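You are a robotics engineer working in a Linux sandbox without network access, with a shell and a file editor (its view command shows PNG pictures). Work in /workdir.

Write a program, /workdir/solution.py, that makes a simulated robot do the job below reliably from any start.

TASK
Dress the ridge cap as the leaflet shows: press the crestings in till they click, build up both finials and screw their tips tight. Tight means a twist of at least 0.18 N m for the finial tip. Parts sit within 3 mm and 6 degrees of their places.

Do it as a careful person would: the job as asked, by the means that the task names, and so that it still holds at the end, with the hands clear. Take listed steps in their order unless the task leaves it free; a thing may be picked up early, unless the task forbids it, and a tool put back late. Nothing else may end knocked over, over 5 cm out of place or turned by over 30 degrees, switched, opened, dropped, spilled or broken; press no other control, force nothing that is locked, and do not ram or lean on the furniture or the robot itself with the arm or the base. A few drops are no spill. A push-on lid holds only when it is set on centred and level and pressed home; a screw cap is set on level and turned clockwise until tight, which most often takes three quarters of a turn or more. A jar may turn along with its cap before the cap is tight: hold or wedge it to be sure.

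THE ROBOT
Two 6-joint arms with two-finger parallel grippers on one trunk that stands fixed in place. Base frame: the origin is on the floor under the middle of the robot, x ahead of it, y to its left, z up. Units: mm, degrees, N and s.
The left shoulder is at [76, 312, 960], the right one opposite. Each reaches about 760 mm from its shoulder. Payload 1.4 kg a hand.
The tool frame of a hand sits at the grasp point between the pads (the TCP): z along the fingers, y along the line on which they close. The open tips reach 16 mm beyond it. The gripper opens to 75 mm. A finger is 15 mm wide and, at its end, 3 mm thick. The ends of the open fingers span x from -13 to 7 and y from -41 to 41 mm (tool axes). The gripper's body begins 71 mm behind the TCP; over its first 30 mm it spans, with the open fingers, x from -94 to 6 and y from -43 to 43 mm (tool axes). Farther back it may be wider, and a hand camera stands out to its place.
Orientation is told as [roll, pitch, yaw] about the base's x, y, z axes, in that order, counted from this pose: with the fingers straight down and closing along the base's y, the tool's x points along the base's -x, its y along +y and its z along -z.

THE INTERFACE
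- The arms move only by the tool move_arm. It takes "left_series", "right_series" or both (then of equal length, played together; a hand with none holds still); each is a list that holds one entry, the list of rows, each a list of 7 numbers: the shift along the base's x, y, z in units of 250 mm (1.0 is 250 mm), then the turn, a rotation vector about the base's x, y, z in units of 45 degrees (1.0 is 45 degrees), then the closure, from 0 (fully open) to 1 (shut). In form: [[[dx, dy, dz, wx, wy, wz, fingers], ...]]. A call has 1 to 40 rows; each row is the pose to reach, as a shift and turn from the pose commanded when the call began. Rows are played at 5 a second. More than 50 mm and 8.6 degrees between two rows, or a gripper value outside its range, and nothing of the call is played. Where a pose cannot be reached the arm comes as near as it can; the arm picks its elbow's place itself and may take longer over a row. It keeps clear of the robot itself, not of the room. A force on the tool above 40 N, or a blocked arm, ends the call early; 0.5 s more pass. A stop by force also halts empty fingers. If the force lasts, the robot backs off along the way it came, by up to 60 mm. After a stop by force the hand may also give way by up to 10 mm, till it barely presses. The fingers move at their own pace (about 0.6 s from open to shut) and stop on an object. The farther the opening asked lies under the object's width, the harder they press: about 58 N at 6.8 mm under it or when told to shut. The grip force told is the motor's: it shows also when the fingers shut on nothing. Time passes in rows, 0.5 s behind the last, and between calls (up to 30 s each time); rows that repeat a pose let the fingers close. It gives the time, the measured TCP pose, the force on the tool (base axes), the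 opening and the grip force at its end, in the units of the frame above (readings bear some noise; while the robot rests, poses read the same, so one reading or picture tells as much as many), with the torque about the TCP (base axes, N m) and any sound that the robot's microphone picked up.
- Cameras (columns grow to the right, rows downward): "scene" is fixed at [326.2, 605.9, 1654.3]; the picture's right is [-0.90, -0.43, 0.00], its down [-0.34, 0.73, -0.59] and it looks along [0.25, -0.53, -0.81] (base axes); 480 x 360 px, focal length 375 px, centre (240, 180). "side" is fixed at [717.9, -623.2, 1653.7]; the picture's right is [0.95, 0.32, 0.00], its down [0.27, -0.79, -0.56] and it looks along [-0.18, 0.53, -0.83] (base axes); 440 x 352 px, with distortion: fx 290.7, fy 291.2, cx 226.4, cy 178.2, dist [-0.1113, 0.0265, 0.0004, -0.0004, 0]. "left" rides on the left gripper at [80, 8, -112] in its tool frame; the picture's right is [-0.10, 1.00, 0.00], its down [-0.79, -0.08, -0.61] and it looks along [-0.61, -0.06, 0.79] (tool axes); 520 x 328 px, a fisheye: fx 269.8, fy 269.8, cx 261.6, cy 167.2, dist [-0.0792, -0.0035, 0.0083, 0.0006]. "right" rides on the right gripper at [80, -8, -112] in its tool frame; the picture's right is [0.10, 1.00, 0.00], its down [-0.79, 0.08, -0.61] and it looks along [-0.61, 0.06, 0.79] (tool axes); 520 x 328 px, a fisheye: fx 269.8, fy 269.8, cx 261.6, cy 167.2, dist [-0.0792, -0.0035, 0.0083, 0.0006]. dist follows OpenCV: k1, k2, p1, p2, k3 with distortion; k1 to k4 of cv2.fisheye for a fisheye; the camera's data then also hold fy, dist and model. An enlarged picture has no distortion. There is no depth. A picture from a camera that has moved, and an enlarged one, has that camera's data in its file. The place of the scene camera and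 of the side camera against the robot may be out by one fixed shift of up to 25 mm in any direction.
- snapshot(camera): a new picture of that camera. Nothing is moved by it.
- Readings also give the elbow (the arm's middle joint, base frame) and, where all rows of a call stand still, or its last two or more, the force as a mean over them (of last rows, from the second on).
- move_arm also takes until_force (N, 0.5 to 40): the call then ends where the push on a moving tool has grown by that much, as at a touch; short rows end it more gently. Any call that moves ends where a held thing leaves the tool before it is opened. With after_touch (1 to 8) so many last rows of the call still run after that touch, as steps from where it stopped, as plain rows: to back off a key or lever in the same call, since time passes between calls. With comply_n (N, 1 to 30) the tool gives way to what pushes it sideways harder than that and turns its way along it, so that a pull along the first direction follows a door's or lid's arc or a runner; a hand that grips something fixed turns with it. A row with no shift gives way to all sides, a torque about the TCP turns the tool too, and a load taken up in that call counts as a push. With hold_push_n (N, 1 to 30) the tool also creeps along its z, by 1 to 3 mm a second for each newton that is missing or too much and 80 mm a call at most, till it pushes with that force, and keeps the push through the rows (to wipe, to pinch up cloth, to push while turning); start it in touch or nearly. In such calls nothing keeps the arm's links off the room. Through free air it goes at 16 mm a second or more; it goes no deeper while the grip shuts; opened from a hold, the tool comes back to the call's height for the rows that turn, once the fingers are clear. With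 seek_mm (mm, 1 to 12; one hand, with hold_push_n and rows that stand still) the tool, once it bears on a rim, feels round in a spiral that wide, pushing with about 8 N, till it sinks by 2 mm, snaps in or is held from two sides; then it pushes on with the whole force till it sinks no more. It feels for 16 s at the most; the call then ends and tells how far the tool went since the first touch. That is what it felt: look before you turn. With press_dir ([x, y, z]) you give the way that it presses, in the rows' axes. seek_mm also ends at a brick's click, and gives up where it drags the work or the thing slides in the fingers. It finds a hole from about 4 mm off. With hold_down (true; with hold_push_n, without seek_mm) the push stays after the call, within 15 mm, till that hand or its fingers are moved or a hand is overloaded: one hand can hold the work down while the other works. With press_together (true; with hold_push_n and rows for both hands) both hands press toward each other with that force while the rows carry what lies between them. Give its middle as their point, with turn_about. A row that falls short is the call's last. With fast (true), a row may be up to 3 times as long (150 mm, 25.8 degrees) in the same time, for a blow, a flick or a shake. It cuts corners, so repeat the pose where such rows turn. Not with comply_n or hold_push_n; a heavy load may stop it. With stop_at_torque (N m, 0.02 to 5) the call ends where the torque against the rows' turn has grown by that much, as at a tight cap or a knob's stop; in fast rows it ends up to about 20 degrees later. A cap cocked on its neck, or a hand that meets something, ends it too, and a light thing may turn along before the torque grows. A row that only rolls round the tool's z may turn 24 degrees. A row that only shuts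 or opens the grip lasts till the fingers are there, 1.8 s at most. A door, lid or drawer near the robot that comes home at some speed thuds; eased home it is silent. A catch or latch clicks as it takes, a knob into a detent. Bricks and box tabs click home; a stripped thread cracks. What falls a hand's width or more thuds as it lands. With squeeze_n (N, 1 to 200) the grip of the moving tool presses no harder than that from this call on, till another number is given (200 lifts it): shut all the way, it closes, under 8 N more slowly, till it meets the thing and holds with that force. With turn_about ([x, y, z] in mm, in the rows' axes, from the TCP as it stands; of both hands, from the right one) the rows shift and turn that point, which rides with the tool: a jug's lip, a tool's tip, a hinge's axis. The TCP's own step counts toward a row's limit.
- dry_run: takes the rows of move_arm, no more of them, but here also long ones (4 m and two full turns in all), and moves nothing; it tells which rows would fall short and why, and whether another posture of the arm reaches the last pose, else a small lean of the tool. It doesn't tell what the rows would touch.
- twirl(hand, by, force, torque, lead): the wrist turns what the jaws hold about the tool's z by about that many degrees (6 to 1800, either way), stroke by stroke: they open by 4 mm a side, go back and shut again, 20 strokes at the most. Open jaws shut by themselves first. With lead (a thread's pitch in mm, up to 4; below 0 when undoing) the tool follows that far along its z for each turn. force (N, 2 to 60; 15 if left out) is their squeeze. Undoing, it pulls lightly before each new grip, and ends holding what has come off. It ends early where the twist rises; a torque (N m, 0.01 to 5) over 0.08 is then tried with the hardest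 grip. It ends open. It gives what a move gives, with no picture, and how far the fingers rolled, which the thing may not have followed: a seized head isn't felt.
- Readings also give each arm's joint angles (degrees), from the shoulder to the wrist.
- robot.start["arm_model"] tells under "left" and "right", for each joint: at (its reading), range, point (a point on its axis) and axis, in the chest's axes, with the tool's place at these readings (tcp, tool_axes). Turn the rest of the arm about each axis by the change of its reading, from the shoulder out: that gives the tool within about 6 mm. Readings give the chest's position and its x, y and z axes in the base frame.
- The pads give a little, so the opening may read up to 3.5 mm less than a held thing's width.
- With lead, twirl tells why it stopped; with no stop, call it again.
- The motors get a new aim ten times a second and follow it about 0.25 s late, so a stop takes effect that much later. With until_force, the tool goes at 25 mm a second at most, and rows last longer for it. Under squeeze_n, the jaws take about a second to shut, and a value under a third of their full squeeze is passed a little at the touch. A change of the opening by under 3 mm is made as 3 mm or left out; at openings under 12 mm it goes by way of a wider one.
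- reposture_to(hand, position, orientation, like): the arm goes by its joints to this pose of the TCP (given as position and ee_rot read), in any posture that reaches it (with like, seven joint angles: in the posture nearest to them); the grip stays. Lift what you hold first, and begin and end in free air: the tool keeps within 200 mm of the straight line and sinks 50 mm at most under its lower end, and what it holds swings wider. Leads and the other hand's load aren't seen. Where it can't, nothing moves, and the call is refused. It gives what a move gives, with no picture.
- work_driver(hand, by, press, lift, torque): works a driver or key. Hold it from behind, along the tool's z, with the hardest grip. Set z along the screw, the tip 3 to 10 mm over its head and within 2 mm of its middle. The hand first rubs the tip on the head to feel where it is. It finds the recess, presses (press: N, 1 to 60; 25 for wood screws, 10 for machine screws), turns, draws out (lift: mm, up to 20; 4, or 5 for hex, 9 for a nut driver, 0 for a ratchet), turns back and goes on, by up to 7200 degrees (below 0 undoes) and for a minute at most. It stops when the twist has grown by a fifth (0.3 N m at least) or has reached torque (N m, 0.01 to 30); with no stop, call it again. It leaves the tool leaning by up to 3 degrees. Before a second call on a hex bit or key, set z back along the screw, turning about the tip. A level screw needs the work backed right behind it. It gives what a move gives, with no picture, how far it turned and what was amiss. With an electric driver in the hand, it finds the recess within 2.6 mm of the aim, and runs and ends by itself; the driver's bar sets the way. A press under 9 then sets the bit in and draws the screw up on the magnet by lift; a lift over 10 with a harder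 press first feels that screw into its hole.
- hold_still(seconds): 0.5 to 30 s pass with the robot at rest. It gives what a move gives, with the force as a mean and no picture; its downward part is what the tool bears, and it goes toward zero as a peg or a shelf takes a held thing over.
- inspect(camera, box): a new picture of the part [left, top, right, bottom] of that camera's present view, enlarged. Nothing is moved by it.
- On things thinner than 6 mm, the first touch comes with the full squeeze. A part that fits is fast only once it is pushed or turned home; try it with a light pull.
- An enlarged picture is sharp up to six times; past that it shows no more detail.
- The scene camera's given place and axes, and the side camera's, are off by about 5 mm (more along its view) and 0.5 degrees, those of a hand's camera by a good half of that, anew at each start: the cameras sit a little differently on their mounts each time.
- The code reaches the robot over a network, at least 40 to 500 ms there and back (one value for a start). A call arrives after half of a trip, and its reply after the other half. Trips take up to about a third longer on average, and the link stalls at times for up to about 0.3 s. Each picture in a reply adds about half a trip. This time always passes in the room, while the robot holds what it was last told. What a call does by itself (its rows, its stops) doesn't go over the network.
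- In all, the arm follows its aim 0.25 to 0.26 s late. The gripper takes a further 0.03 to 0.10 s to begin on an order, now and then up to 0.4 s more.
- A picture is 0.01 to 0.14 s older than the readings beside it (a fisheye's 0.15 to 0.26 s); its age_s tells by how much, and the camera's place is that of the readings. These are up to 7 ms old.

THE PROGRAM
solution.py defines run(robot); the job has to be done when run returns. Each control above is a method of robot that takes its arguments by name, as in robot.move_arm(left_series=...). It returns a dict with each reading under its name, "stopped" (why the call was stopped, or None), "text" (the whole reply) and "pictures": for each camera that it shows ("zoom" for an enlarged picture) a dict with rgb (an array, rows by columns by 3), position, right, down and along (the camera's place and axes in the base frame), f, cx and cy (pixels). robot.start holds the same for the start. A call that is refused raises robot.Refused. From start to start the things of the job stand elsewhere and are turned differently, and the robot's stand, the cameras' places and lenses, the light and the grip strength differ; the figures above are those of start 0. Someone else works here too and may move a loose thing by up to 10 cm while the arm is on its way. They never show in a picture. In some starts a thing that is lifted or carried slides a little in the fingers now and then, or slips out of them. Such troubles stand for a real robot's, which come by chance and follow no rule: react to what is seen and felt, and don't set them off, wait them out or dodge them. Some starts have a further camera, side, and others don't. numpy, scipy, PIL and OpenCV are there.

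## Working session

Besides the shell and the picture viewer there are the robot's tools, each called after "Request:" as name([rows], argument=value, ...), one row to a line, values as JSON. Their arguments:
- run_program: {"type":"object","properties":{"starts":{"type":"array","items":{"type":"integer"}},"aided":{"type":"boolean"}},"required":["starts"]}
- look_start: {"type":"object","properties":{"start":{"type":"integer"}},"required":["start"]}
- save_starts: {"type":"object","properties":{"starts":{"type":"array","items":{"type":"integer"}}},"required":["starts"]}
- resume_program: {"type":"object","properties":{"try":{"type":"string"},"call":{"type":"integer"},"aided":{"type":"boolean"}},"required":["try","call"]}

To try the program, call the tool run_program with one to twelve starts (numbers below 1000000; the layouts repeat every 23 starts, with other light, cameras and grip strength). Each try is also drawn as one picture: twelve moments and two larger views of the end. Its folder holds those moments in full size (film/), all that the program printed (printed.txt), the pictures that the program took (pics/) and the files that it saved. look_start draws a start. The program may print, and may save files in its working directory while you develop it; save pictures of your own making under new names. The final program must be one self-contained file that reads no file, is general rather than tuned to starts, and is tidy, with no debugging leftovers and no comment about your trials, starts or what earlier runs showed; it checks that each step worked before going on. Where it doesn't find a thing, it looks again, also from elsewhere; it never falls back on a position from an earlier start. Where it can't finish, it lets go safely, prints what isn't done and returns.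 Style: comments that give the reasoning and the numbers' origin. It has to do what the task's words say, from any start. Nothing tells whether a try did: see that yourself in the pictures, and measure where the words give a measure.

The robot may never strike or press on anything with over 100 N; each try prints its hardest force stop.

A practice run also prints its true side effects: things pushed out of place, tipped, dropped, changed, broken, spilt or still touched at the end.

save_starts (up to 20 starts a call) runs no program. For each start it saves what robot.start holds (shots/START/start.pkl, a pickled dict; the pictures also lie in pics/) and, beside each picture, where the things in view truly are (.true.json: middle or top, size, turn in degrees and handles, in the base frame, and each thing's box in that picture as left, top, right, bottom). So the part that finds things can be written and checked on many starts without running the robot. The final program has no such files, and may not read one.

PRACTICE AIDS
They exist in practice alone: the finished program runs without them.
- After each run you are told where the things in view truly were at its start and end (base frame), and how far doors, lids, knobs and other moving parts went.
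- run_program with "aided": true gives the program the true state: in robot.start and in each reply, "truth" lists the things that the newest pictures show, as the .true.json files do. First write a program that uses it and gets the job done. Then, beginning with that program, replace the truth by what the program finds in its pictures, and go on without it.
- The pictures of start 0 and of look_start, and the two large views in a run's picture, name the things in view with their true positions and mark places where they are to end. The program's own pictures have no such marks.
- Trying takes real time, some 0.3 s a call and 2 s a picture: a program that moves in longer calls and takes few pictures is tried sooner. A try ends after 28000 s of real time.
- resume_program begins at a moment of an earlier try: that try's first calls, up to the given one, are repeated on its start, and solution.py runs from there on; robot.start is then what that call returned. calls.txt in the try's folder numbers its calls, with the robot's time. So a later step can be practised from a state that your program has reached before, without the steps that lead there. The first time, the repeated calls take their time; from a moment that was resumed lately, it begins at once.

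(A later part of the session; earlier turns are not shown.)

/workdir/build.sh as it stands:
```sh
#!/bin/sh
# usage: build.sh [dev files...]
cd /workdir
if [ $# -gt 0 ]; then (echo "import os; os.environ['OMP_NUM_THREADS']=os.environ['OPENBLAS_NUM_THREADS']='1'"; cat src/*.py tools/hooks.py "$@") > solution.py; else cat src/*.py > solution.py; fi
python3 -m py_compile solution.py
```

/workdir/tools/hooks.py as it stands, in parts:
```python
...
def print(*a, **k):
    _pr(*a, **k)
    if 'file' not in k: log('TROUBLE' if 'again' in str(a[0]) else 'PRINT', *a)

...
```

```bash
cd /workdir && ./build.sh && wc -l solution.py && awk 'length>120' solution.py | wc -l && python3 -m py_compile solution.py && cp solution.py /tmp/final_v5.py && diff /tmp/final_v4.py /tmp/final_v5.py
```

```text
2301 solution.py
0
1753a1754,1763
>     def close_on(self, arm, part, width):
>         """Shuts the fingers on a part of that width, and gives it up if they don't meet it."""
>         arm.gripped, opening = width, arm.width
>         arm.grip(0)
>         if not arm.holding():
>             arm.grip(opening)
>             self.dropped.add(part.kind)
>             self.forget(part)
>             raise Trouble(f"the {part.kind} isn't between the fingers")
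> 
1776c1786
<         arm.grip(0)
---
>         self.close_on(arm, part, grip.width)
1783,1784c1793
<         arm.held, arm.gripped, arm.taken_at, arm.sounds = part, grip.width, arm.tool(), ""
<         self.check_grip(arm)
---
>         arm.held, arm.taken_at, arm.sounds = part, arm.tool(), ""
2013a2023,2027
>     def down_to(self, arm, place, height):
>         """Whether the part has come that low in its slot or on its rod, and not beside it. There the
>         hand's readings put it less than 7 mm to the side."""
>         return self.height(arm, place) < height and np.linalg.norm(self.off_place(arm.held, place)[:2]) < 8
> 
2043c2057
<             if self.height(arm, place) < entry - 6:
---
>             if self.down_to(arm, place, entry - 6):
2082,2084c2096
<         # On its rod, the hand's readings put a part no more than 6 mm to the side.
<         *aside, height = self.off_place(arm.held, place)
<         if height > 12 or np.linalg.norm(aside) > 8:
---
>         if not self.down_to(arm, place, 12):
2134,2138c2146
<             arm.grip(0)
<             if not arm.holding():
<                 arm.grip(SWINGING)
<                 self.forget(tip)
<                 raise Trouble("the tip isn't on its rod")
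---
>             self.close_on(arm, tip, GRIPS["tip"].width)
2228,2230c2236,2237
<         # A part that has stuck on its rod may have drawn the rod aside.
<         aside = 25 if arm.holding() else 10
<         at_place = (np.abs(self.off_place(part, place)) < (aside, aside, entry_of(kind) + LEEWAY + 7)).all()
---
>         # A part that sticks or slips may push the soft arm aside by well over a centimetre.
>         at_place = (np.abs(self.off_place(part, place)) < (entry_of(kind) + LEEWAY) * UP + 25).all()
```

Request:
run_program(starts=[342,343,344,345,346,347,348,349,350,351,352,353])

```text
start 342: the program ran to its end; ended at 2164 s after 1344 calls; force stops 0; side effects: none; picture: runs/092_start342/film.png
truly, at the start (base frame, mm): end hood middle [726.0, 338.0, 767.0], turned 71.0 degrees; weather washer middle [487.0, 226.0, 744.0], turned 95.0 degrees; finial pedestal middle [575.0, 251.0, 758.0], turned 65.0 degrees; finial globe middle [553.0, 339.0, 762.0], turned 80.0 degrees; finial collar middle [470.0, 281.0, 746.0], turned 93.0 degrees; end hood middle [781.0, -455.0, 767.0], turned -63.0 degrees; weather washer middle [570.0, -450.0, 744.0], turned -62.0 degrees; finial pedestal middle [538.0, -346.0, 758.0], turned -83.0 degrees; finial globe middle [669.0, -361.0, 762.0], turned -75.0 degrees; finial collar middle [472.0, -305.0, 746.0], turned -77.0 degrees; lily cresting middle [491.0, 81.0, 793.0], turned -112.0 degrees; clover cresting middle [463.0, 14.0, 783.0], turned -112.0 degrees; ring cresting middle [518.0, 148.0, 774.0], turned -112.0 degrees; finial tip middle [586.0, 451.0, 779.0], turned -51.0 degrees; lily cresting middle [536.0, -230.0, 793.0], turned -76.0 degrees; clover cresting middle [500.0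, -91.0, 783.0], turned -76.0 degrees
truly, at the end (base frame, mm): end hood middle [669.0, 143.0, 775.0], turned 89.0 degrees; weather washer middle [670.0, 128.0, 806.0], turned 85.0 degrees; finial pedestal middle [670.0, 128.0, 828.0], turned 47.0 degrees; finial globe middle [670.0, 129.0, 868.0], turned 57.0 degrees; finial collar middle [669.0, 128.0, 896.0], turned 82.0 degrees; end hood middle [670.0, -244.0, 775.0], turned -89.0 degrees; weather washer middle [670.0, -229.0, 806.0], turned -73.0 degrees; finial pedestal middle [670.0, -229.0, 828.0], turned -63.0 degrees; finial globe middle [669.0, -229.0, 868.0], turned -60.0 degrees; finial collar middle [669.0, -228.0, 896.0], turned -172.0 degrees; lily cresting middle [670.0, -25.0, 825.0], turned -90.0 degrees; clover cresting middle [670.0, 25.0, 816.0], turned -90.0 degrees; ring cresting middle [670.0, 75.0, 806.0], turned -90.0 degrees; finial tip middle [670.0, 127.0, 941.0], turned -103.0 degrees; lily cresting middle [670.0, -75.0, 825.0], turned -90.0 degrees; clover cresting middle [670.0, -125.0, 816.0], turned -90.0 degrees
The ridge cap is dressed and both tips are tight.

start 343: the program ran to its end; ended at 1919 s after 1352 calls; force stops 0; side effects: none; picture: runs/092_start343/film.png
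truly, at the start (base frame, mm): end hood middle [709.0, 326.0, 767.0], turned 74.0 degrees; weather washer middle [457.0, 270.0, 744.0], turned 98.0 degrees; finial pedestal middle [541.0, 259.0, 758.0], turned 98.0 degrees; finial globe middle [603.0, 331.0, 762.0], turned 80.0 degrees; finial collar middle [493.0, 350.0, 746.0], turned 99.0 degrees; end hood middle [714.0, -437.0, 767.0], turned -80.0 degrees; weather washer middle [538.0, -503.0, 744.0], turned -87.0 degrees; finial pedestal middle [450.0, -412.0, 758.0], turned -105.0 degrees; finial globe middle [536.0, -336.0, 762.0], turned -97.0 degrees; finial collar middle [474.0, -332.0, 746.0], turned -101.0 degrees; lily cresting middle [497.0, 91.0, 793.0], turned -65.0 degrees; clover cresting middle [527.0, 26.0, 783.0], turned -65.0 degrees; ring cresting middle [467.0, 156.0, 774.0], turned -65.0 degrees; finial tip middle [537.0, 429.0, 779.0], turned -88.0 degrees; lily cresting middle [533.0, -248.0, 793.0], turned -71.0 degrees; clover cresting middle [486.0, -112.0, 783.0], turned -71.0 degrees
truly, at the end (base frame, mm): end hood middle [669.0, 142.0, 775.0], turned 90.0 degrees; weather washer middle [668.0, 127.0, 806.0], turned 100.0 degrees; finial pedestal middle [669.0, 127.0, 828.0], turned 80.0 degrees; finial globe middle [668.0, 127.0, 868.0], turned 50.0 degrees; finial collar middle [669.0, 128.0, 896.0], turned 81.0 degrees; end hood middle [672.0, -244.0, 775.0], turned -89.0 degrees; weather washer middle [670.0, -228.0, 806.0], turned -46.0 degrees; finial pedestal middle [670.0, -228.0, 828.0], turned -74.0 degrees; finial globe middle [671.0, -230.0, 868.0], turned -81.0 degrees; finial collar middle [671.0, -228.0, 896.0], turned -93.0 degrees; lily cresting middle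 [670.0, -26.0, 825.0], turned -90.0 degrees; clover cresting middle [670.0, 24.0, 816.0], turned -90.0 degrees; ring cresting middle [670.0, 74.0, 806.0], turned -89.0 degrees; finial tip middle [670.0, 127.0, 941.0], turned -134.0 degrees; lily cresting middle [670.0, -76.0, 825.0], turned -90.0 degrees; clover cresting middle [670.0, -126.0, 816.0], turned -90.0 degrees
The ridge cap is dressed and both tips are tight.

start 344: the program ran to its end; ended at 2191 s after 1357 calls; force stops 0; side effects: none; picture: runs/092_start344/film.png
truly, at the start (base frame, mm): end hood middle [711.0, 308.0, 767.0], turned 119.0 degrees; weather washer middle [457.0, 208.0, 744.0], turned 114.0 degrees; finial pedestal middle [556.0, 269.0, 758.0], turned 88.0 degrees; finial globe middle [595.0, 384.0, 762.0], turned 68.0 degrees; finial collar middle [530.0, 204.0, 746.0], turned 79.0 degrees; end hood middle [699.0, -381.0, 767.0], turned -56.0 degrees; weather washer middle [501.0, -354.0, 744.0], turned -111.0 degrees; finial pedestal middle [492.0, -428.0, 758.0], turned -70.0 degrees; finial globe middle [571.0, -339.0, 762.0], turned -90.0 degrees; finial collar middle [579.0, -268.0, 746.0], turned -103.0 degrees; lily cresting middle [511.0, 60.0, 793.0], turned -72.0 degrees; clover cresting middle [533.0, -9.0, 783.0], turned -72.0 degrees; ring cresting middle [489.0, 128.0, 774.0], turned -72.0 degrees; finial tip middle [522.0, 387.0, 779.0], turned -55.0 degrees; lily cresting middle [509.0, -238.0, 793.0], turned -89.0 degrees; clover cresting middle [506.0, -94.0, 783.0], turned -89.0 degrees
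truly, at the end (base frame, mm): end hood middle [671.0, 143.0, 775.0], turned 90.0 degrees; weather washer middle [670.0, 128.0, 806.0], turned 111.0 degrees; finial pedestal middle [671.0, 128.0, 828.0], turned 66.0 degrees; finial globe middle [671.0, 128.0, 868.0], turned -6.0 degrees; finial collar middle [671.0, 128.0, 896.0], turned 84.0 degrees; end hood middle [669.0, -244.0, 775.0], turned -91.0 degrees; weather washer middle [670.0, -228.0, 806.0], turned -86.0 degrees; finial pedestal middle [669.0, -228.0, 828.0], turned -42.0 degrees; finial globe middle [670.0, -228.0, 868.0], turned -72.0 degrees; finial collar middle [669.0, -228.0, 896.0], turned -107.0 degrees; lily cresting middle [670.0, -26.0, 825.0], turned -90.0 degrees; clover cresting middle [670.0, 24.0, 816.0], turned -90.0 degrees; ring cresting middle [671.0, 74.0, 806.0], turned -90.0 degrees; finial tip middle [671.0, 127.0, 941.0], turned -93.0 degrees; lily cresting middle [670.0, -76.0, 825.0], turned -90.0 degrees; clover cresting middle [670.0, -126.0, 816.0], turned -91.0 degrees
The ridge cap is dressed and both tips are tight.

start 345: the program ran to its end; ended at 2178 s after 1310 calls; force stops 0; side effects: none; picture: runs/092_start345/film.png
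truly, at the start (base frame, mm): end hood middle [773.0, 346.0, 767.0], turned 68.0 degrees; weather washer middle [454.0, 254.0, 744.0], turned 76.0 degrees; finial pedestal middle [571.0, 234.0, 758.0], turned 84.0 degrees; finial globe middle [560.0, 321.0, 762.0], turned 56.0 degrees; finial collar middle [453.0, 318.0, 746.0], turned 77.0 degrees; end hood middle [676.0, -370.0, 767.0], turned -94.0 degrees; weather washer middle [650.0, -468.0, 744.0], turned -98.0 degrees; finial pedestal middle [459.0, -441.0, 758.0], turned -117.0 degrees; finial globe middle [574.0, -339.0, 762.0], turned -76.0 degrees; finial collar middle [494.0, -323.0, 746.0], turned -77.0 degrees; lily cresting middle [527.0, 68.0, 793.0], turned -97.0 degrees; clover cresting middle [518.0, -4.0, 783.0], turned -97.0 degrees; ring cresting middle [536.0, 139.0, 774.0], turned -97.0 degrees; finial tip middle [538.0, 441.0, 779.0], turned -117.0 degrees; lily cresting middle [514.0, -238.0, 793.0], turned -99.0 degrees; clover cresting middle [537.0, -96.0, 783.0], turned -99.0 degrees
truly, at the end (base frame, mm): end hood middle [671.0, 143.0, 775.0], turned 90.0 degrees; weather washer middle [671.0, 127.0, 806.0], turned 63.0 degrees; finial pedestal middle [671.0, 128.0, 828.0], turned 76.0 degrees; finial globe middle [670.0, 127.0, 868.0], turned 39.0 degrees; finial collar middle [671.0, 128.0, 896.0], turned 58.0 degrees; end hood middle [668.0, -243.0, 775.0], turned -90.0 degrees; weather washer middle [669.0, -228.0, 806.0], turned -76.0 degrees; finial pedestal middle [669.0, -228.0, 828.0], turned -86.0 degrees; finial globe middle [669.0, -228.0, 868.0], turned -65.0 degrees; finial collar middle [668.0, -228.0, 896.0], turned -75.0 degrees; lily cresting middle [670.0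, -26.0, 825.0], turned -91.0 degrees; clover cresting middle [670.0, 24.0, 816.0], turned -90.0 degrees; ring cresting middle [670.0, 74.0, 806.0], turned -90.0 degrees; finial tip middle [670.0, 127.0, 941.0], turned -162.0 degrees; lily cresting middle [670.0, -76.0, 825.0], turned -91.0 degrees; clover cresting middle [670.0, -126.0, 816.0], turned -91.0 degrees
The ridge cap is dressed and both tips are tight.

start 346: the program ran to its end; ended at 1803 s after 1282 calls; force stops 0; side effects: none; picture: runs/092_start346/film.png
truly, at the start (base frame, mm): end hood middle [737.0, 316.0, 767.0], turned 76.0 degrees; weather washer middle [450.0, 264.0, 744.0], turned 91.0 degrees; finial pedestal middle [573.0, 277.0, 758.0], turned 98.0 degrees; finial globe middle [581.0, 378.0, 762.0], turned 124.0 degrees; finial collar middle [500.0, 339.0, 746.0], turned 74.0 degrees; end hood middle [685.0, -429.0, 767.0], turned -64.0 degrees; weather washer middle [550.0, -427.0, 744.0], turned -87.0 degrees; finial pedestal middle [478.0, -451.0, 758.0], turned -119.0 degrees; finial globe middle [558.0, -327.0, 762.0], turned -85.0 degrees; finial collar middle [436.0, -308.0, 746.0], turned -92.0 degrees; lily cresting middle [548.0, 81.0, 793.0], turned -99.0 degrees; clover cresting middle [536.0, 10.0, 783.0], turned -99.0 degrees; ring cresting middle [559.0, 152.0, 774.0], turned -99.0 degrees; finial tip middle [612.0, 449.0, 779.0], turned -66.0 degrees; lily cresting middle [558.0, -231.0, 793.0], turned -70.0 degrees; clover cresting middle [509.0, -96.0, 783.0], turned -70.0 degrees
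truly, at the end (base frame, mm): end hood middle [670.0, 143.0, 775.0], turned 89.0 degrees; weather washer middle [670.0, 128.0, 806.0], turned 92.0 degrees; finial pedestal middle [670.0, 128.0, 828.0], turned 78.0 degrees; finial globe middle [670.0, 128.0, 868.0], turned 92.0 degrees; finial collar middle [669.0, 128.0, 896.0], turned 61.0 degrees; end hood middle [670.0, -243.0, 775.0], turned -89.0 degrees; weather washer middle [669.0, -228.0, 806.0], turned -88.0 degrees; finial pedestal middle [670.0, -228.0, 828.0], turned -94.0 degrees; finial globe middle [669.0, -229.0, 868.0], turned -55.0 degrees; finial collar middle [669.0, -228.0, 896.0], turned -90.0 degrees; lily cresting middle [670.0, -25.0, 825.0], turned -91.0 degrees; clover cresting middle [670.0, 25.0, 816.0], turned -90.0 degrees; ring cresting middle [670.0, 75.0, 806.0], turned -89.0 degrees; finial tip middle [670.0, 127.0, 941.0], turned -101.0 degrees; lily cresting middle [670.0, -75.0, 825.0], turned -90.0 degrees; clover cresting middle [670.0, -125.0, 816.0], turned -90.0 degrees
The ridge cap is dressed and both tips are tight.

start 347: the program ran to its end; ended at 1927 s after 1344 calls; force stops 0; side effects: none; picture: runs/092_start347/film.png
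truly, at the start (base frame, mm): end hood middle [765.0, 297.0, 767.0], turned 54.0 degrees; weather washer middle [451.0, 246.0, 744.0], turned 113.0 degrees; finial pedestal middle [561.0, 126.0, 758.0], turned 119.0 degrees; finial globe middle [551.0, 353.0, 762.0], turned 84.0 degrees; finial collar middle [547.0, 289.0, 746.0], turned 82.0 degrees; end hood middle [749.0, -373.0, 767.0], turned -84.0 degrees; weather washer middle [611.0, -492.0, 744.0], turned -118.0 degrees; finial pedestal middle [504.0, -464.0, 758.0], turned -99.0 degrees; finial globe middle [552.0, -339.0, 762.0], turned -103.0 degrees; finial collar middle [459.0, -333.0, 746.0], turned -73.0 degrees; lily cresting middle [477.0, 85.0, 793.0], turned -87.0 degrees; clover cresting middle [480.0, 13.0, 783.0], turned -87.0 degrees; ring cresting middle [473.0, 157.0, 774.0], turned -87.0 degrees; finial tip middle [486.0, 364.0, 779.0], turned -66.0 degrees; lily cresting middle [494.0, -249.0, 793.0], turned -101.0 degrees; clover cresting middle [522.0, -108.0, 783.0], turned -101.0 degrees
truly, at the end (base frame, mm): end hood middle [671.0, 143.0, 775.0], turned 89.0 degrees; weather washer middle [671.0, 128.0, 806.0], turned 107.0 degrees; finial pedestal middle [670.0, 127.0, 828.0], turned 106.0 degrees; finial globe middle [670.0, 127.0, 868.0], turned 19.0 degrees; finial collar middle [670.0, 127.0, 896.0], turned 85.0 degrees; end hood middle [669.0, -244.0, 775.0], turned -89.0 degrees; weather washer middle [669.0, -229.0, 806.0], turned -57.0 degrees; finial pedestal middle [669.0, -229.0, 828.0], turned -68.0 degrees; finial globe middle [669.0, -229.0, 868.0], turned -75.0 degrees; finial collar middle [669.0, -229.0, 896.0], turned -47.0 degrees; lily cresting middle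 [670.0, -26.0, 825.0], turned -90.0 degrees; clover cresting middle [670.0, 24.0, 816.0], turned -90.0 degrees; ring cresting middle [670.0, 74.0, 806.0], turned -90.0 degrees; finial tip middle [670.0, 127.0, 941.0], turned -112.0 degrees; lily cresting middle [670.0, -76.0, 825.0], turned -90.0 degrees; clover cresting middle [670.0, -126.0, 816.0], turned -90.0 degrees
Trying again: the ring isn't in the hand.
The ridge cap is dressed and both tips are tight.

start 348: the program ran to its end; ended at 2021 s after 1432 calls; force stops 0; side effects: none; picture: runs/092_start348/film.png
truly, at the start (base frame, mm): end hood middle [737.0, 342.0, 767.0], turned 80.0 degrees; weather washer middle [461.0, 220.0, 744.0], turned 59.0 degrees; finial pedestal middle [554.0, 237.0, 758.0], turned 75.0 degrees; finial globe middle [553.0, 310.0, 762.0], turned 92.0 degrees; finial collar middle [476.0, 289.0, 746.0], turned 75.0 degrees; end hood middle [741.0, -367.0, 767.0], turned -87.0 degrees; weather washer middle [545.0, -469.0, 744.0], turned -85.0 degrees; finial pedestal middle [462.0, -432.0, 758.0], turned -73.0 degrees; finial globe middle [562.0, -301.0, 762.0], turned -99.0 degrees; finial collar middle [549.0, -373.0, 746.0], turned -101.0 degrees; lily cresting middle [495.0, 66.0, 793.0], turned -108.0 degrees; clover cresting middle [472.0, -2.0, 783.0], turned -108.0 degrees; ring cresting middle [517.0, 134.0, 774.0], turned -108.0 degrees; finial tip middle [565.0, 456.0, 779.0], turned -96.0 degrees; lily cresting middle [479.0, -242.0, 793.0], turned -96.0 degrees; clover cresting middle [493.0, -99.0, 783.0], turned -96.0 degrees
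truly, at the end (base frame, mm): end hood middle [672.0, 142.0, 775.0], turned 89.0 degrees; weather washer middle [672.0, 127.0, 806.0], turned 68.0 degrees; finial pedestal middle [671.0, 127.0, 828.0], turned 65.0 degrees; finial globe middle [672.0, 128.0, 868.0], turned 72.0 degrees; finial collar middle [671.0, 127.0, 896.0], turned 61.0 degrees; end hood middle [670.0, -244.0, 775.0], turned -89.0 degrees; weather washer middle [669.0, -228.0, 806.0], turned -44.0 degrees; finial pedestal middle [670.0, -228.0, 828.0], turned -43.0 degrees; finial globe middle [669.0, -228.0, 868.0], turned -88.0 degrees; finial collar middle [669.0, -229.0, 896.0], turned -89.0 degrees; lily cresting middle [670.0, -26.0, 825.0], turned -90.0 degrees; clover cresting middle [670.0, 24.0, 816.0], turned -90.0 degrees; ring cresting middle [671.0, 74.0, 806.0], turned -90.0 degrees; finial tip middle [671.0, 127.0, 941.0], turned -136.0 degrees; lily cresting middle [670.0, -76.0, 825.0], turned -91.0 degrees; clover cresting middle [670.0, -126.0, 816.0], turned -91.0 degrees
Trying again: the hood isn't where it was.
The ridge cap is dressed and both tips are tight.

start 349: the program ran to its end; ended at 2215 s after 1472 calls; force stops 0; side effects: none; picture: runs/092_start349/film.png
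truly, at the start (base frame, mm): end hood middle [792.0, 262.0, 767.0], turned 76.0 degrees; weather washer middle [474.0, 231.0, 744.0], turned 71.0 degrees; finial pedestal middle [576.0, 282.0, 758.0], turned 81.0 degrees; finial globe middle [639.0, 364.0, 762.0], turned 103.0 degrees; finial collar middle [459.0, 306.0, 746.0], turned 58.0 degrees; end hood middle [811.0, -459.0, 767.0], turned -58.0 degrees; weather washer middle [555.0, -495.0, 744.0], turned -68.0 degrees; finial pedestal middle [460.0, -403.0, 758.0], turned -82.0 degrees; finial globe middle [635.0, -377.0, 762.0], turned -66.0 degrees; finial collar middle [509.0, -331.0, 746.0], turned -54.0 degrees; lily cresting middle [479.0, 89.0, 793.0], turned -70.0 degrees; clover cresting middle [504.0, 22.0, 783.0], turned -70.0 degrees; ring cresting middle [455.0, 157.0, 774.0], turned -70.0 degrees; finial tip middle [560.0, 399.0, 779.0], turned -99.0 degrees; lily cresting middle [504.0, -229.0, 793.0], turned -80.0 degrees; clover cresting middle [478.0, -87.0, 783.0], turned -80.0 degrees
truly, at the end (base frame, mm): end hood middle [670.0, 143.0, 775.0], turned 90.0 degrees; weather washer middle [670.0, 128.0, 806.0], turned 92.0 degrees; finial pedestal middle [670.0, 128.0, 828.0], turned 50.0 degrees; finial globe middle [671.0, 128.0, 868.0], turned 47.0 degrees; finial collar middle [670.0, 128.0, 896.0], turned 49.0 degrees; end hood middle [670.0, -244.0, 775.0], turned -90.0 degrees; weather washer middle [669.0, -229.0, 806.0], turned -49.0 degrees; finial pedestal middle [670.0, -228.0, 828.0], turned -61.0 degrees; finial globe middle [669.0, -228.0, 868.0], turned -57.0 degrees; finial collar middle [669.0, -228.0, 896.0], turned -47.0 degrees; lily cresting middle [670.0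, -26.0, 825.0], turned -91.0 degrees; clover cresting middle [670.0, 24.0, 816.0], turned -90.0 degrees; ring cresting middle [670.0, 74.0, 806.0], turned -90.0 degrees; finial tip middle [671.0, 127.0, 941.0], turned -133.0 degrees; lily cresting middle [670.0, -76.0, 825.0], turned -90.0 degrees; clover cresting middle [670.0, -126.0, 816.0], turned -90.0 degrees
Trying again: the hood isn't in the hand.
The ridge cap is dressed and both tips are tight.

start 350: the program ran to its end; ended at 1982 s after 1317 calls; force stops 0; side effects: none; picture: runs/092_start350/film.png
truly, at the start (base frame, mm): end hood middle [683.0, 263.0, 767.0], turned 93.0 degrees; weather washer middle [479.0, 234.0, 744.0], turned 87.0 degrees; finial pedestal middle [559.0, 288.0, 758.0], turned 71.0 degrees; finial globe middle [584.0, 368.0, 762.0], turned 89.0 degrees; finial collar middle [449.0, 294.0, 746.0], turned 90.0 degrees; end hood middle [695.0, -418.0, 767.0], turned -95.0 degrees; weather washer middle [453.0, -474.0, 744.0], turned -98.0 degrees; finial pedestal middle [503.0, -408.0, 758.0], turned -110.0 degrees; finial globe middle [553.0, -320.0, 762.0], turned -89.0 degrees; finial collar middle [445.0, -329.0, 746.0], turned -96.0 degrees; lily cresting middle [515.0, 79.0, 793.0], turned -109.0 degrees; clover cresting middle [492.0, 10.0, 783.0], turned -109.0 degrees; ring cresting middle [539.0, 147.0, 774.0], turned -109.0 degrees; finial tip middle [437.0, 400.0, 779.0], turned -92.0 degrees; lily cresting middle [457.0, -245.0, 793.0], turned -92.0 degrees; clover cresting middle [461.0, -101.0, 783.0], turned -92.0 degrees
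truly, at the end (base frame, mm): end hood middle [671.0, 143.0, 775.0], turned 89.0 degrees; weather washer middle [670.0, 128.0, 806.0], turned 89.0 degrees; finial pedestal middle [671.0, 127.0, 828.0], turned 50.0 degrees; finial globe middle [670.0, 127.0, 868.0], turned 59.0 degrees; finial collar middle [670.0, 127.0, 896.0], turned 82.0 degrees; end hood middle [669.0, -243.0, 775.0], turned -90.0 degrees; weather washer middle [669.0, -228.0, 806.0], turned -66.0 degrees; finial pedestal middle [669.0, -228.0, 828.0], turned -82.0 degrees; finial globe middle [669.0, -228.0, 868.0], turned -68.0 degrees; finial collar middle [669.0, -228.0, 896.0], turned -85.0 degrees; lily cresting middle [670.0, -25.0, 825.0], turned -91.0 degrees; clover cresting middle [670.0, 25.0, 816.0], turned -90.0 degrees; ring cresting middle [670.0, 75.0, 806.0], turned -90.0 degrees; finial tip middle [671.0, 128.0, 941.0], turned -129.0 degrees; lily cresting middle [670.0, -75.0, 825.0], turned -91.0 degrees; clover cresting middle [670.0, -125.0, 816.0], turned -90.0 degrees
Trying again: the pedestal isn't where it was.
The ridge cap is dressed and both tips are tight.

start 351: the program ran to its end; ended at 2543 s after 1658 calls; force stops 0; side effects: none; picture: runs/092_start351/film.png
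truly, at the start (base frame, mm): end hood middle [773.0, 342.0, 767.0], turned 60.0 degrees; weather washer middle [604.0, 322.0, 744.0], turned 106.0 degrees; finial pedestal middle [591.0, 224.0, 758.0], turned 90.0 degrees; finial globe middle [627.0, 390.0, 762.0], turned 97.0 degrees; finial collar middle [486.0, 279.0, 746.0], turned 87.0 degrees; end hood middle [745.0, -371.0, 767.0], turned -98.0 degrees; weather washer middle [621.0, -406.0, 744.0], turned -112.0 degrees; finial pedestal middle [480.0, -432.0, 758.0], turned -61.0 degrees; finial globe middle [552.0, -291.0, 762.0], turned -75.0 degrees; finial collar middle [558.0, -360.0, 746.0], turned -68.0 degrees; lily cresting middle [510.0, 83.0, 793.0], turned -82.0 degrees; clover cresting middle [520.0, 12.0, 783.0], turned -82.0 degrees; ring cresting middle [501.0, 155.0, 774.0], turned -82.0 degrees; finial tip middle [548.0, 445.0, 779.0], turned -114.0 degrees; lily cresting middle [466.0, -219.0, 793.0], turned -85.0 degrees; clover cresting middle [453.0, -75.0, 783.0], turned -85.0 degrees
truly, at the end (base frame, mm): end hood middle [670.0, 143.0, 775.0], turned 90.0 degrees; weather washer middle [669.0, 128.0, 806.0], turned 96.0 degrees; finial pedestal middle [669.0, 128.0, 828.0], turned 80.0 degrees; finial globe middle [669.0, 128.0, 868.0], turned 55.0 degrees; finial collar middle [669.0, 128.0, 896.0], turned 76.0 degrees; end hood middle [670.0, -243.0, 775.0], turned -89.0 degrees; weather washer middle [669.0, -229.0, 806.0], turned -73.0 degrees; finial pedestal middle [670.0, -229.0, 828.0], turned -29.0 degrees; finial globe middle [669.0, -229.0, 868.0], turned -60.0 degrees; finial collar middle [670.0, -228.0, 896.0], turned -64.0 degrees; lily cresting middle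 [670.0, -25.0, 825.0], turned -90.0 degrees; clover cresting middle [670.0, 25.0, 816.0], turned 90.0 degrees; ring cresting middle [670.0, 75.0, 806.0], turned -90.0 degrees; finial tip middle [670.0, 128.0, 941.0], turned -163.0 degrees; lily cresting middle [670.0, -75.0, 825.0], turned -90.0 degrees; clover cresting middle [670.0, -125.0, 816.0], turned -90.0 degrees
Trying again: the clover isn't in the hand.
Trying again: the clover isn't where it was.
The ridge cap is dressed and both tips are tight.

start 352: the program ran to its end; ended at 2051 s after 1443 calls; force stops 0; side effects: none; picture: runs/092_start352/film.png
truly, at the start (base frame, mm): end hood middle [758.0, 357.0, 767.0], turned 107.0 degrees; weather washer middle [477.0, 251.0, 744.0], turned 68.0 degrees; finial pedestal middle [564.0, 263.0, 758.0], turned 67.0 degrees; finial globe middle [640.0, 278.0, 762.0], turned 74.0 degrees; finial collar middle [501.0, 348.0, 746.0], turned 66.0 degrees; end hood middle [681.0, -483.0, 767.0], turned -98.0 degrees; weather washer middle [537.0, -438.0, 744.0], turned -95.0 degrees; finial pedestal middle [468.0, -448.0, 758.0], turned -91.0 degrees; finial globe middle [630.0, -383.0, 762.0], turned -87.0 degrees; finial collar middle [578.0, -253.0, 746.0], turned -90.0 degrees; lily cresting middle [471.0, 70.0, 793.0], turned -80.0 degrees; clover cresting middle [483.0, -1.0, 783.0], turned -80.0 degrees; ring cresting middle [459.0, 141.0, 774.0], turned -80.0 degrees; finial tip middle [603.0, 425.0, 779.0], turned -103.0 degrees; lily cresting middle [512.0, -233.0, 793.0], turned -93.0 degrees; clover cresting middle [520.0, -89.0, 783.0], turned -93.0 degrees
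truly, at the end (base frame, mm): end hood middle [671.0, 143.0, 775.0], turned 90.0 degrees; weather washer middle [670.0, 128.0, 806.0], turned 75.0 degrees; finial pedestal middle [670.0, 128.0, 828.0], turned 47.0 degrees; finial globe middle [670.0, 127.0, 868.0], turned 54.0 degrees; finial collar middle [671.0, 128.0, 896.0], turned 45.0 degrees; end hood middle [669.0, -244.0, 775.0], turned -89.0 degrees; weather washer middle [669.0, -228.0, 806.0], turned -51.0 degrees; finial pedestal middle [668.0, -229.0, 828.0], turned -70.0 degrees; finial globe middle [668.0, -229.0, 868.0], turned -82.0 degrees; finial collar middle [668.0, -228.0, 896.0], turned -97.0 degrees; lily cresting middle [670.0, -26.0, 825.0], turned -91.0 degrees; clover cresting middle [670.0, 24.0, 816.0], turned -90.0 degrees; ring cresting middle [671.0, 74.0, 806.0], turned -90.0 degrees; finial tip middle [671.0, 127.0, 941.0], turned -138.0 degrees; lily cresting middle [670.0, -76.0, 825.0], turned -91.0 degrees; clover cresting middle [670.0, -126.0, 816.0], turned -90.0 degrees
The ridge cap is dressed and both tips are tight.

start 353: the program ran to its end; ended at 2070 s after 1455 calls; force stops 0; side effects: none; picture: runs/092_start353/film.png
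truly, at the start (base frame, mm): end hood middle [779.0, 318.0, 767.0], turned 105.0 degrees; weather washer middle [572.0, 230.0, 744.0], turned 119.0 degrees; finial pedestal middle [663.0, 269.0, 758.0], turned 98.0 degrees; finial globe middle [568.0, 382.0, 762.0], turned 112.0 degrees; finial collar middle [473.0, 279.0, 746.0], turned 108.0 degrees; end hood middle [753.0, -444.0, 767.0], turned -86.0 degrees; weather washer middle [561.0, -408.0, 744.0], turned -124.0 degrees; finial pedestal middle [471.0, -407.0, 758.0], turned -86.0 degrees; finial globe middle [539.0, -312.0, 762.0], turned -112.0 degrees; finial collar middle [460.0, -335.0, 746.0], turned -70.0 degrees; lily cresting middle [516.0, 82.0, 793.0], turned -113.0 degrees; clover cresting middle [488.0, 15.0, 783.0], turned -113.0 degrees; ring cresting middle [544.0, 148.0, 774.0], turned -113.0 degrees; finial tip middle [544.0, 303.0, 779.0], turned -125.0 degrees; lily cresting middle [463.0, -192.0, 793.0], turned -123.0 degrees; clover cresting middle [540.0, -70.0, 783.0], turned -123.0 degrees
truly, at the end (base frame, mm): end hood middle [670.0, 143.0, 775.0], turned 90.0 degrees; weather washer middle [672.0, 128.0, 806.0], turned 117.0 degrees; finial pedestal middle [672.0, 127.0, 828.0], turned 66.0 degrees; finial globe middle [671.0, 128.0, 868.0], turned 149.0 degrees; finial collar middle [672.0, 127.0, 896.0], turned 91.0 degrees; end hood middle [668.0, -243.0, 775.0], turned -91.0 degrees; weather washer middle [669.0, -229.0, 806.0], turned -93.0 degrees; finial pedestal middle [669.0, -228.0, 828.0], turned -57.0 degrees; finial globe middle [669.0, -228.0, 868.0], turned -9.0 degrees; finial collar middle [669.0, -228.0, 896.0], turned -56.0 degrees; lily cresting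 middle [670.0, -26.0, 825.0], turned -90.0 degrees; clover cresting middle [670.0, 24.0, 816.0], turned -90.0 degrees; ring cresting middle [670.0, 74.0, 806.0], turned -90.0 degrees; finial tip middle [671.0, 127.0, 941.0], turned -148.0 degrees; lily cresting middle [670.0, -76.0, 825.0], turned -91.0 degrees; clover cresting middle [670.0, -126.0, 816.0], turned -90.0 degrees
Trying again: the globe isn't where it was.
Trying again: the globe isn't in the hand.
The ridge cap is dressed and both tips are tight.
```

```bash
cd /workdir && ls runs/092_start342 && ls runs/092_start342/film && cat tools/mont.py && python3 -c "
from PIL import Image
import glob
for f in sorted(glob.glob('runs/092_start342/film/*')): print(f, Image.open(f).size)
print(Image.open('runs/092_start342/film.png').size)"
```

```text
calls.txt
film
film.png
pics
printed.txt
solution.py
00_0s.png
01_50s.png
02_105s.png
03_211s.png
04_332s.png
05_516s.png
06_706s.png
07_870s.png
08_1071s.png
09_1464s.png
10_1800s.png
11_2164s.png
import sys, cv2, numpy as np
def mont(files, out, cols=2, scale=1.0, label=True):
    ims=[]
    for f in files:
        im=cv2.imread(f) if isinstance(f,str) else f
        if scale!=1: im=cv2.resize(im,None,fx=scale,fy=scale,interpolation=cv2.INTER_CUBIC if scale>1 else cv2.INTER_AREA)
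        if label and isinstance(f,str):
            im=im.copy(); cv2.putText(im,'/'.join(f.split('/')[-3:]).replace('pics/','').replace('.png',''),(3,12),0,0.4,(0,255,255),1)
        ims.append(im)
    h=max(i.shape[0] for i in ims); w=max(i.shape[1] for i in ims)
    rows=(len(ims)+cols-1)//cols
    o=np.zeros((rows*h,cols*w,3),np.uint8)
    for k,i in enumerate(ims):
        o[k//cols*h:k//cols*h+i.shape[0],k%cols*w:k%cols*w+i.shape[1]]=i
    cv2.imwrite(out,o)
if __name__=='__main__':
    mont(sys.argv[4:],sys.argv[1],int(sys.argv[2]),float(sys.argv[3]))
runs/092_start342/film/00_0s.png (640, 400)
runs/092_start342/film/01_50s.png (640, 400)
runs/092_start342/film/02_105s.png (640, 400)
runs/092_start342/film/03_211s.png (640, 400)
runs/092_start342/film/04_332s.png (640, 400)
runs/092_start342/film/05_516s.png (640, 400)
runs/092_start342/film/06_706s.png (640, 400)
runs/092_start342/film/07_870s.png (640, 400)
runs/092_start342/film/08_1071s.png (640, 400)
runs/092_start342/film/09_1464s.png (640, 400)
runs/092_start342/film/10_1800s.png (640, 400)
runs/092_start342/film/11_2164s.png (640, 400)
(1280, 1000)
```

View /workdir/runs/092_start351/film.png

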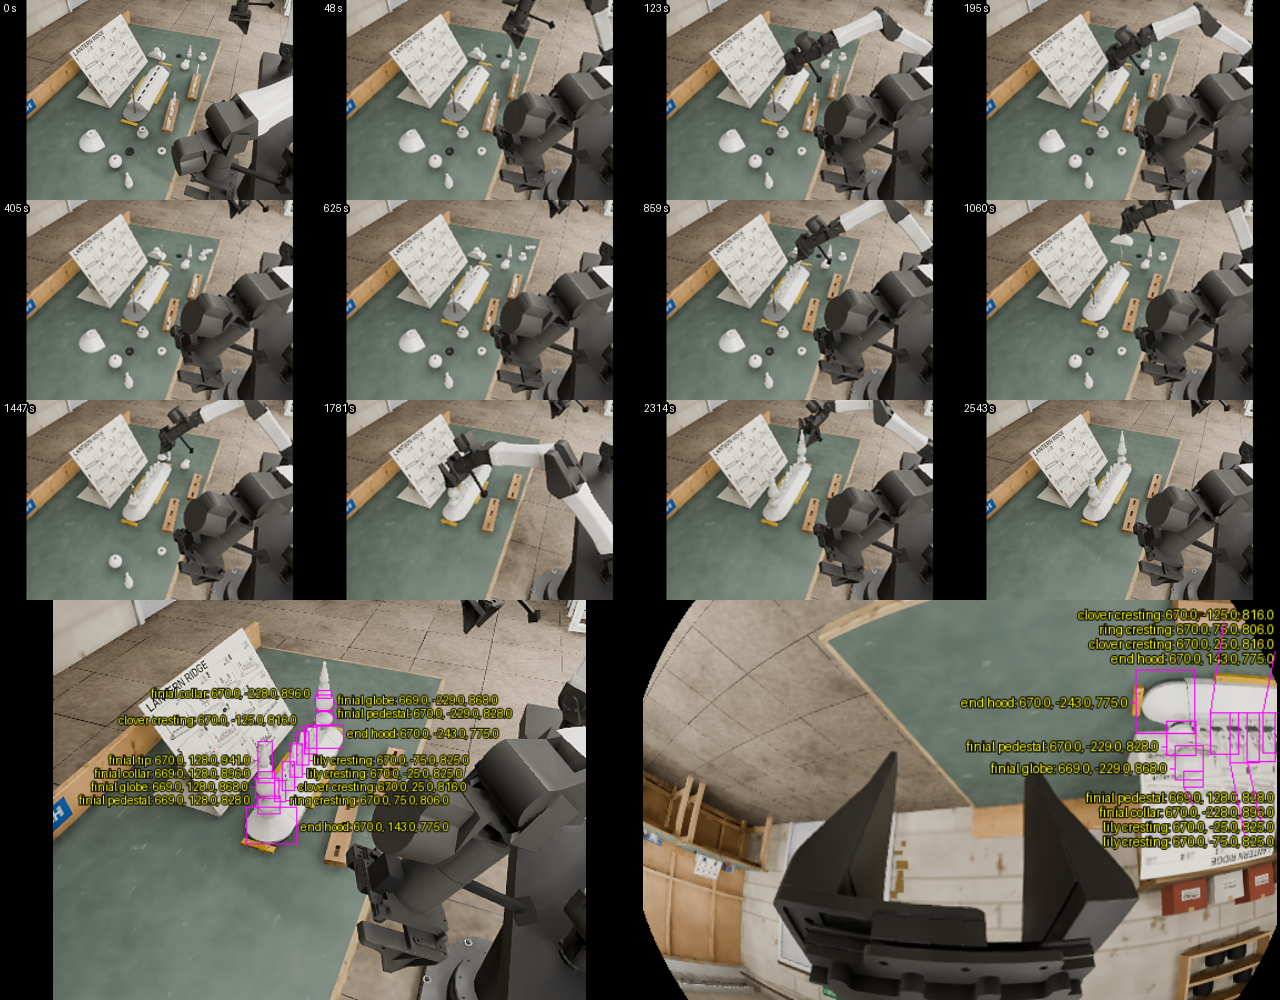

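```bash
cd /workdir && ls runs/092_start342/pics | tail -12; tail -12 runs/092_start342/calls.txt | cut -c1-220; sed -n '/def screw/,/^    def recover/p' solution.py | head -120
```

```text
983_left.json
983_left.png
984_zoom.json
984_zoom.png
990_left.json
990_left.png
991_zoom.json
991_zoom.png
997_left.json
997_left.png
998_zoom.json
998_zoom.png
1333 2148.2 s move_arm
1334 2149.4 s move_arm
1335 2150.8 s move_arm
1336 2152.0 s move_arm
1337 2152.2 s snapshot
1338 2153.0 s inspect
1339 2156.1 s move_arm
1340 2157.2 s move_arm
1341 2157.5 s snapshot
1342 2158.3 s inspect
1343 2162.8 s move_arm
1344 2164.0 s move_arm
    def screw(self, arm, tip, place):
        """Turns a tip down its thread, stroke by stroke, till it is tight.

        In a quick swing the hand sways by over 8 mm, which would knock off a tip that only rests
        on its rod. So the strokes are slow till the thread has taken most of a turn.
        """
        stroke = longest_stroke(arm, upright(tip.at()), self.cloud(tip))
        if len(stroke) < 3:
            raise Trouble("the hand has no room to turn the tip")

        def poses(hands):
            return [upright(tip.at()) @ hand for hand in hands]

        def nearest():
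            return int(np.argmin([np.linalg.norm(turn_of(T @ inverse(arm.tool()))) for T in poses(stroke)]))

        def measure():
            self.belief.loosen(tip.slot, [0, 0, 1, 0, 0, 0])
            self.look(arm, (apply(tip.at(), (0, 0, 5)), 30))
            return self.off_place(tip, place)[2]

        arm.grip(SWINGING)
        for count in range(STROKES):
            step = 15 if count < 3 else 50
            arm.go(*poses(stroke[nearest()::-1]), step=step)
            if count % 3 == 0:
                measure()
            arm.settle(poses(stroke)[0], PAD, (2, 2, 1.5, 2, 2, 3), tries=3)
            self.close_on(arm, tip, GRIPS["tip"].width)
            tight = (not arm.go(*poses(stroke[1:]), step=step, free=False, stop_at_torque=0.2)
                     and self.tighten(arm, poses(stroke[nearest():])))
            tip.guess = raised(tip.guess, -PITCH * 8 * nearest() / 360)
            if tight:
                arm.rest()
            arm.grip(SWINGING)
            if tight and measure() < 1.5:
                return
        raise Trouble("the tip doesn't get tight")

    def tighten(self, arm, arc):
        """Goes on along the arc in small steps, and tells whether the tip got tight.

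        The joints' friction adds up to 0.11 N m to the reading, so 0.32 leaves more than the 0.18 asked.
        """
        firm = 0
        for A, B in zip(arc, arc[1:]):
            for share in (0.5, 1):
                arm.go(between(A, B, share), step=50, free=False)
                firm += arm.twist > 0.32
                if firm == 3 or arm.twist > 0.48:
                    return True
        return False

    def fitted(self, kind, end):
        return next((thing for thing in self.things
                     if thing.kind == kind and thing.fitted_to and thing.guess[0, 3] * end > 0), None)

    def seat(self, part, place):
        """Takes a part for sitting in its place. A tip first rests on the end of its rod."""
        tip = part.kind == "tip"
        part.put(raised(place, THREAD * tip), 0.4, 2 if tip else 0.5, 0.3, 0.5, fitted_to=self.ridge)

    def confirm(self, arm, part):
        """Makes sure that a part shows in its place. White on white its outline may be faint; then
        it is viewed from the lookouts too, and must at least not turn up on the table.

        The outline alone isn't enough, since a washer's also fits the hood's bare neck.
        """
        part.credit = 0
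        for lookout in (None, *LOOKOUTS):
            if lookout:
                self.visit(arm, lookout)
            look = self.look(arm, part.spot(20))
            if part.kind in FINIAL and look.sees_through(part):
                part.credit = 0
                break
            part.credit = max(part.credit, look.proof[part])
            if lookout:
                self.discover(look)
            if not part.fitted_to or part.credit >= LIKELY:
                break
        if part.fitted_to and part.credit < FAINT:
            self.forget(part)
        if not part.fitted_to:
            raise Trouble("a part isn't in its place")
        part.credit = 1.0

    def fit(self, kind, end, proof):
        place = place_of(kind, end)
        arm, part = self.nearest_first(self.ridge.at() @ place)[0], self.fitted(kind, end)
        if not part:
            arm = next((arm for arm in self.arms if arm.held), None) or self.fetch(kind, end, proof)
            part = arm.held
            self.enter(arm, place)
            if kind in CRESTINGS:
                self.press(arm, place)
            elif kind == "hood":
                self.lower_hood(arm, place)
            else:
                self.lower(arm, place)
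            self.let_go(arm)
            self.seat(part, place)
        if kind == "tip":
            self.screw(arm, part, place)
        self.back_off(arm)
        self.confirm(arm, part)
        self.park(arm)

    # ------------------------------------------------------------ when things go wrong

    def recover(self, arm, kind, end, attempt):
```

```bash
cd /workdir && sed -n '2150,2301p' solution.py
```

```text
            if tight:
                arm.rest()
            arm.grip(SWINGING)
            if tight and measure() < 1.5:
                return
        raise Trouble("the tip doesn't get tight")

    def tighten(self, arm, arc):
        """Goes on along the arc in small steps, and tells whether the tip got tight.

        The joints' friction adds up to 0.11 N m to the reading, so 0.32 leaves more than the 0.18 asked.
        """
        firm = 0
        for A, B in zip(arc, arc[1:]):
            for share in (0.5, 1):
                arm.go(between(A, B, share), step=50, free=False)
                firm += arm.twist > 0.32
                if firm == 3 or arm.twist > 0.48:
                    return True
        return False

    def fitted(self, kind, end):
        return next((thing for thing in self.things
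                     if thing.kind == kind and thing.fitted_to and thing.guess[0, 3] * end > 0), None)

    def seat(self, part, place):
        """Takes a part for sitting in its place. A tip first rests on the end of its rod."""
        tip = part.kind == "tip"
        part.put(raised(place, THREAD * tip), 0.4, 2 if tip else 0.5, 0.3, 0.5, fitted_to=self.ridge)

    def confirm(self, arm, part):
        """Makes sure that a part shows in its place. White on white its outline may be faint; then
        it is viewed from the lookouts too, and must at least not turn up on the table.

        The outline alone isn't enough, since a washer's also fits the hood's bare neck.
        """
        part.credit = 0
        for lookout in (None, *LOOKOUTS):
            if lookout:
                self.visit(arm, lookout)
            look = self.look(arm, part.spot(20))
            if part.kind in FINIAL and look.sees_through(part):
                part.credit = 0
                break
            part.credit = max(part.credit, look.proof[part])
            if lookout:
                self.discover(look)
            if not part.fitted_to or part.credit >= LIKELY:
                break
        if part.fitted_to and part.credit < FAINT:
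            self.forget(part)
        if not part.fitted_to:
            raise Trouble("a part isn't in its place")
        part.credit = 1.0

    def fit(self, kind, end, proof):
        place = place_of(kind, end)
        arm, part = self.nearest_first(self.ridge.at() @ place)[0], self.fitted(kind, end)
        if not part:
            arm = next((arm for arm in self.arms if arm.held), None) or self.fetch(kind, end, proof)
            part = arm.held
            self.enter(arm, place)
            if kind in CRESTINGS:
                self.press(arm, place)
            elif kind == "hood":
                self.lower_hood(arm, place)
            else:
                self.lower(arm, place)
            self.let_go(arm)
            self.seat(part, place)
        if kind == "tip":
            self.screw(arm, part, place)
        self.back_off(arm)
        self.confirm(arm, part)
        self.park(arm)

    # ------------------------------------------------------------ when things go wrong

    def recover(self, arm, kind, end, attempt):
        """Brings a hand up clear. A part that has left it has to be found anew, unless it was over
        its place, and one that can't be fitted as it is held is set down."""
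        place, part = place_of(kind, end), arm.held
        # What it has learnt of its friction and aim while it was held up by something is worthless.
        arm.lead, arm.droop, arm.aim_known = FRICTION_LEAD, np.zeros(6), False
        if not part:
            return
        # A part that sticks or slips may push the soft arm aside by well over a centimetre.
        at_place = (np.abs(self.off_place(part, place)) < (entry_of(kind) + LEEWAY) * UP + 25).all()
        if not arm.holding():
            seated = self.over(arm, place, 0)
            self.dropped.add(part.kind)
            self.let_go(arm)
            if not at_place:
                self.forget(part)
            elif kind in FINIAL[1:]:
                # Whether it has dropped onto its rod shows from where it would have been let go.
                self.seat(part, place)
                arm.go(seated, step=8)
            else:
                # A cresting isn't home yet, and a hood may hang on the ridge's end.
                hung = (RIDGE_TOP - PLATE_TOP) * (kind == "hood")
                part.put(raised(self.ridge.at() @ place, hung), 1, 2 + hung / 2, 1, 1 + hung / 10)
                self.back_off(arm)
            return
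        if at_place:
            arm.go(self.over(arm, place, entry_of(kind) + LEEWAY), step=8, free=False, push=UP)
            part.may_slide(2, 6)
        # A globe may have turned in the fingers without that showing, and so may a part that keeps failing.
        if part.kind in FINIAL and (part.kind != kind or kind == "globe" or attempt % 3 == 0 or not part.stands
                                    or strain(arm, self.over(arm, place, 0)) > AWKWARD):
            self.set_down(arm)

    def fill(self, kind, end):
        """Fills one place on the ridge, trying again where a step fails."""
        for attempt in range(ATTEMPTS):
            try:
                for arm in self.arms if attempt else ():
                    self.recover(arm, kind, end, attempt)
                for arm in self.nearest_first(self.ridge.at() @ place_of(kind, end)) if attempt in (2, 4) else ():
                    self.reorient(arm)
                # A part that is found again where it seemed to be gone is just hard to make out.
                return self.fit(kind, end, proof=FAINT if attempt else LIKELY)
            except self.mishaps as mishap:
                if attempt == ATTEMPTS - 1:
                    raise
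                print(f"Trying again: {mishap}.")

    def withdraw(self):
        """Empties the hands as gently as it can, and takes them clear."""
        for arm in self.arms:
            with suppress(*self.mishaps):
                if arm.held:
                    (self.put_back if arm.held.kind in CRESTINGS else self.set_down)(arm)
            with suppress(*self.mishaps):
                if arm.held:
                    self.let_go(arm)
                    self.back_off(arm)
                self.park(arm)


def run(robot):
    fitter = Fitter(robot)
    to_do = list(product(CRESTINGS + FINIAL, (1, -1)))
    try:
        fitter.survey()
        while to_do:
            fitter.fill(*to_do[0])
            to_do.pop(0)
        print("The ridge cap is dressed and both tips are tight.")
    except fitter.mishaps as mishap:
        fitter.withdraw()
        print(f"Stopped: {mishap}. Not fitted: {', '.join(kind for kind, _ in to_do)}.")
```

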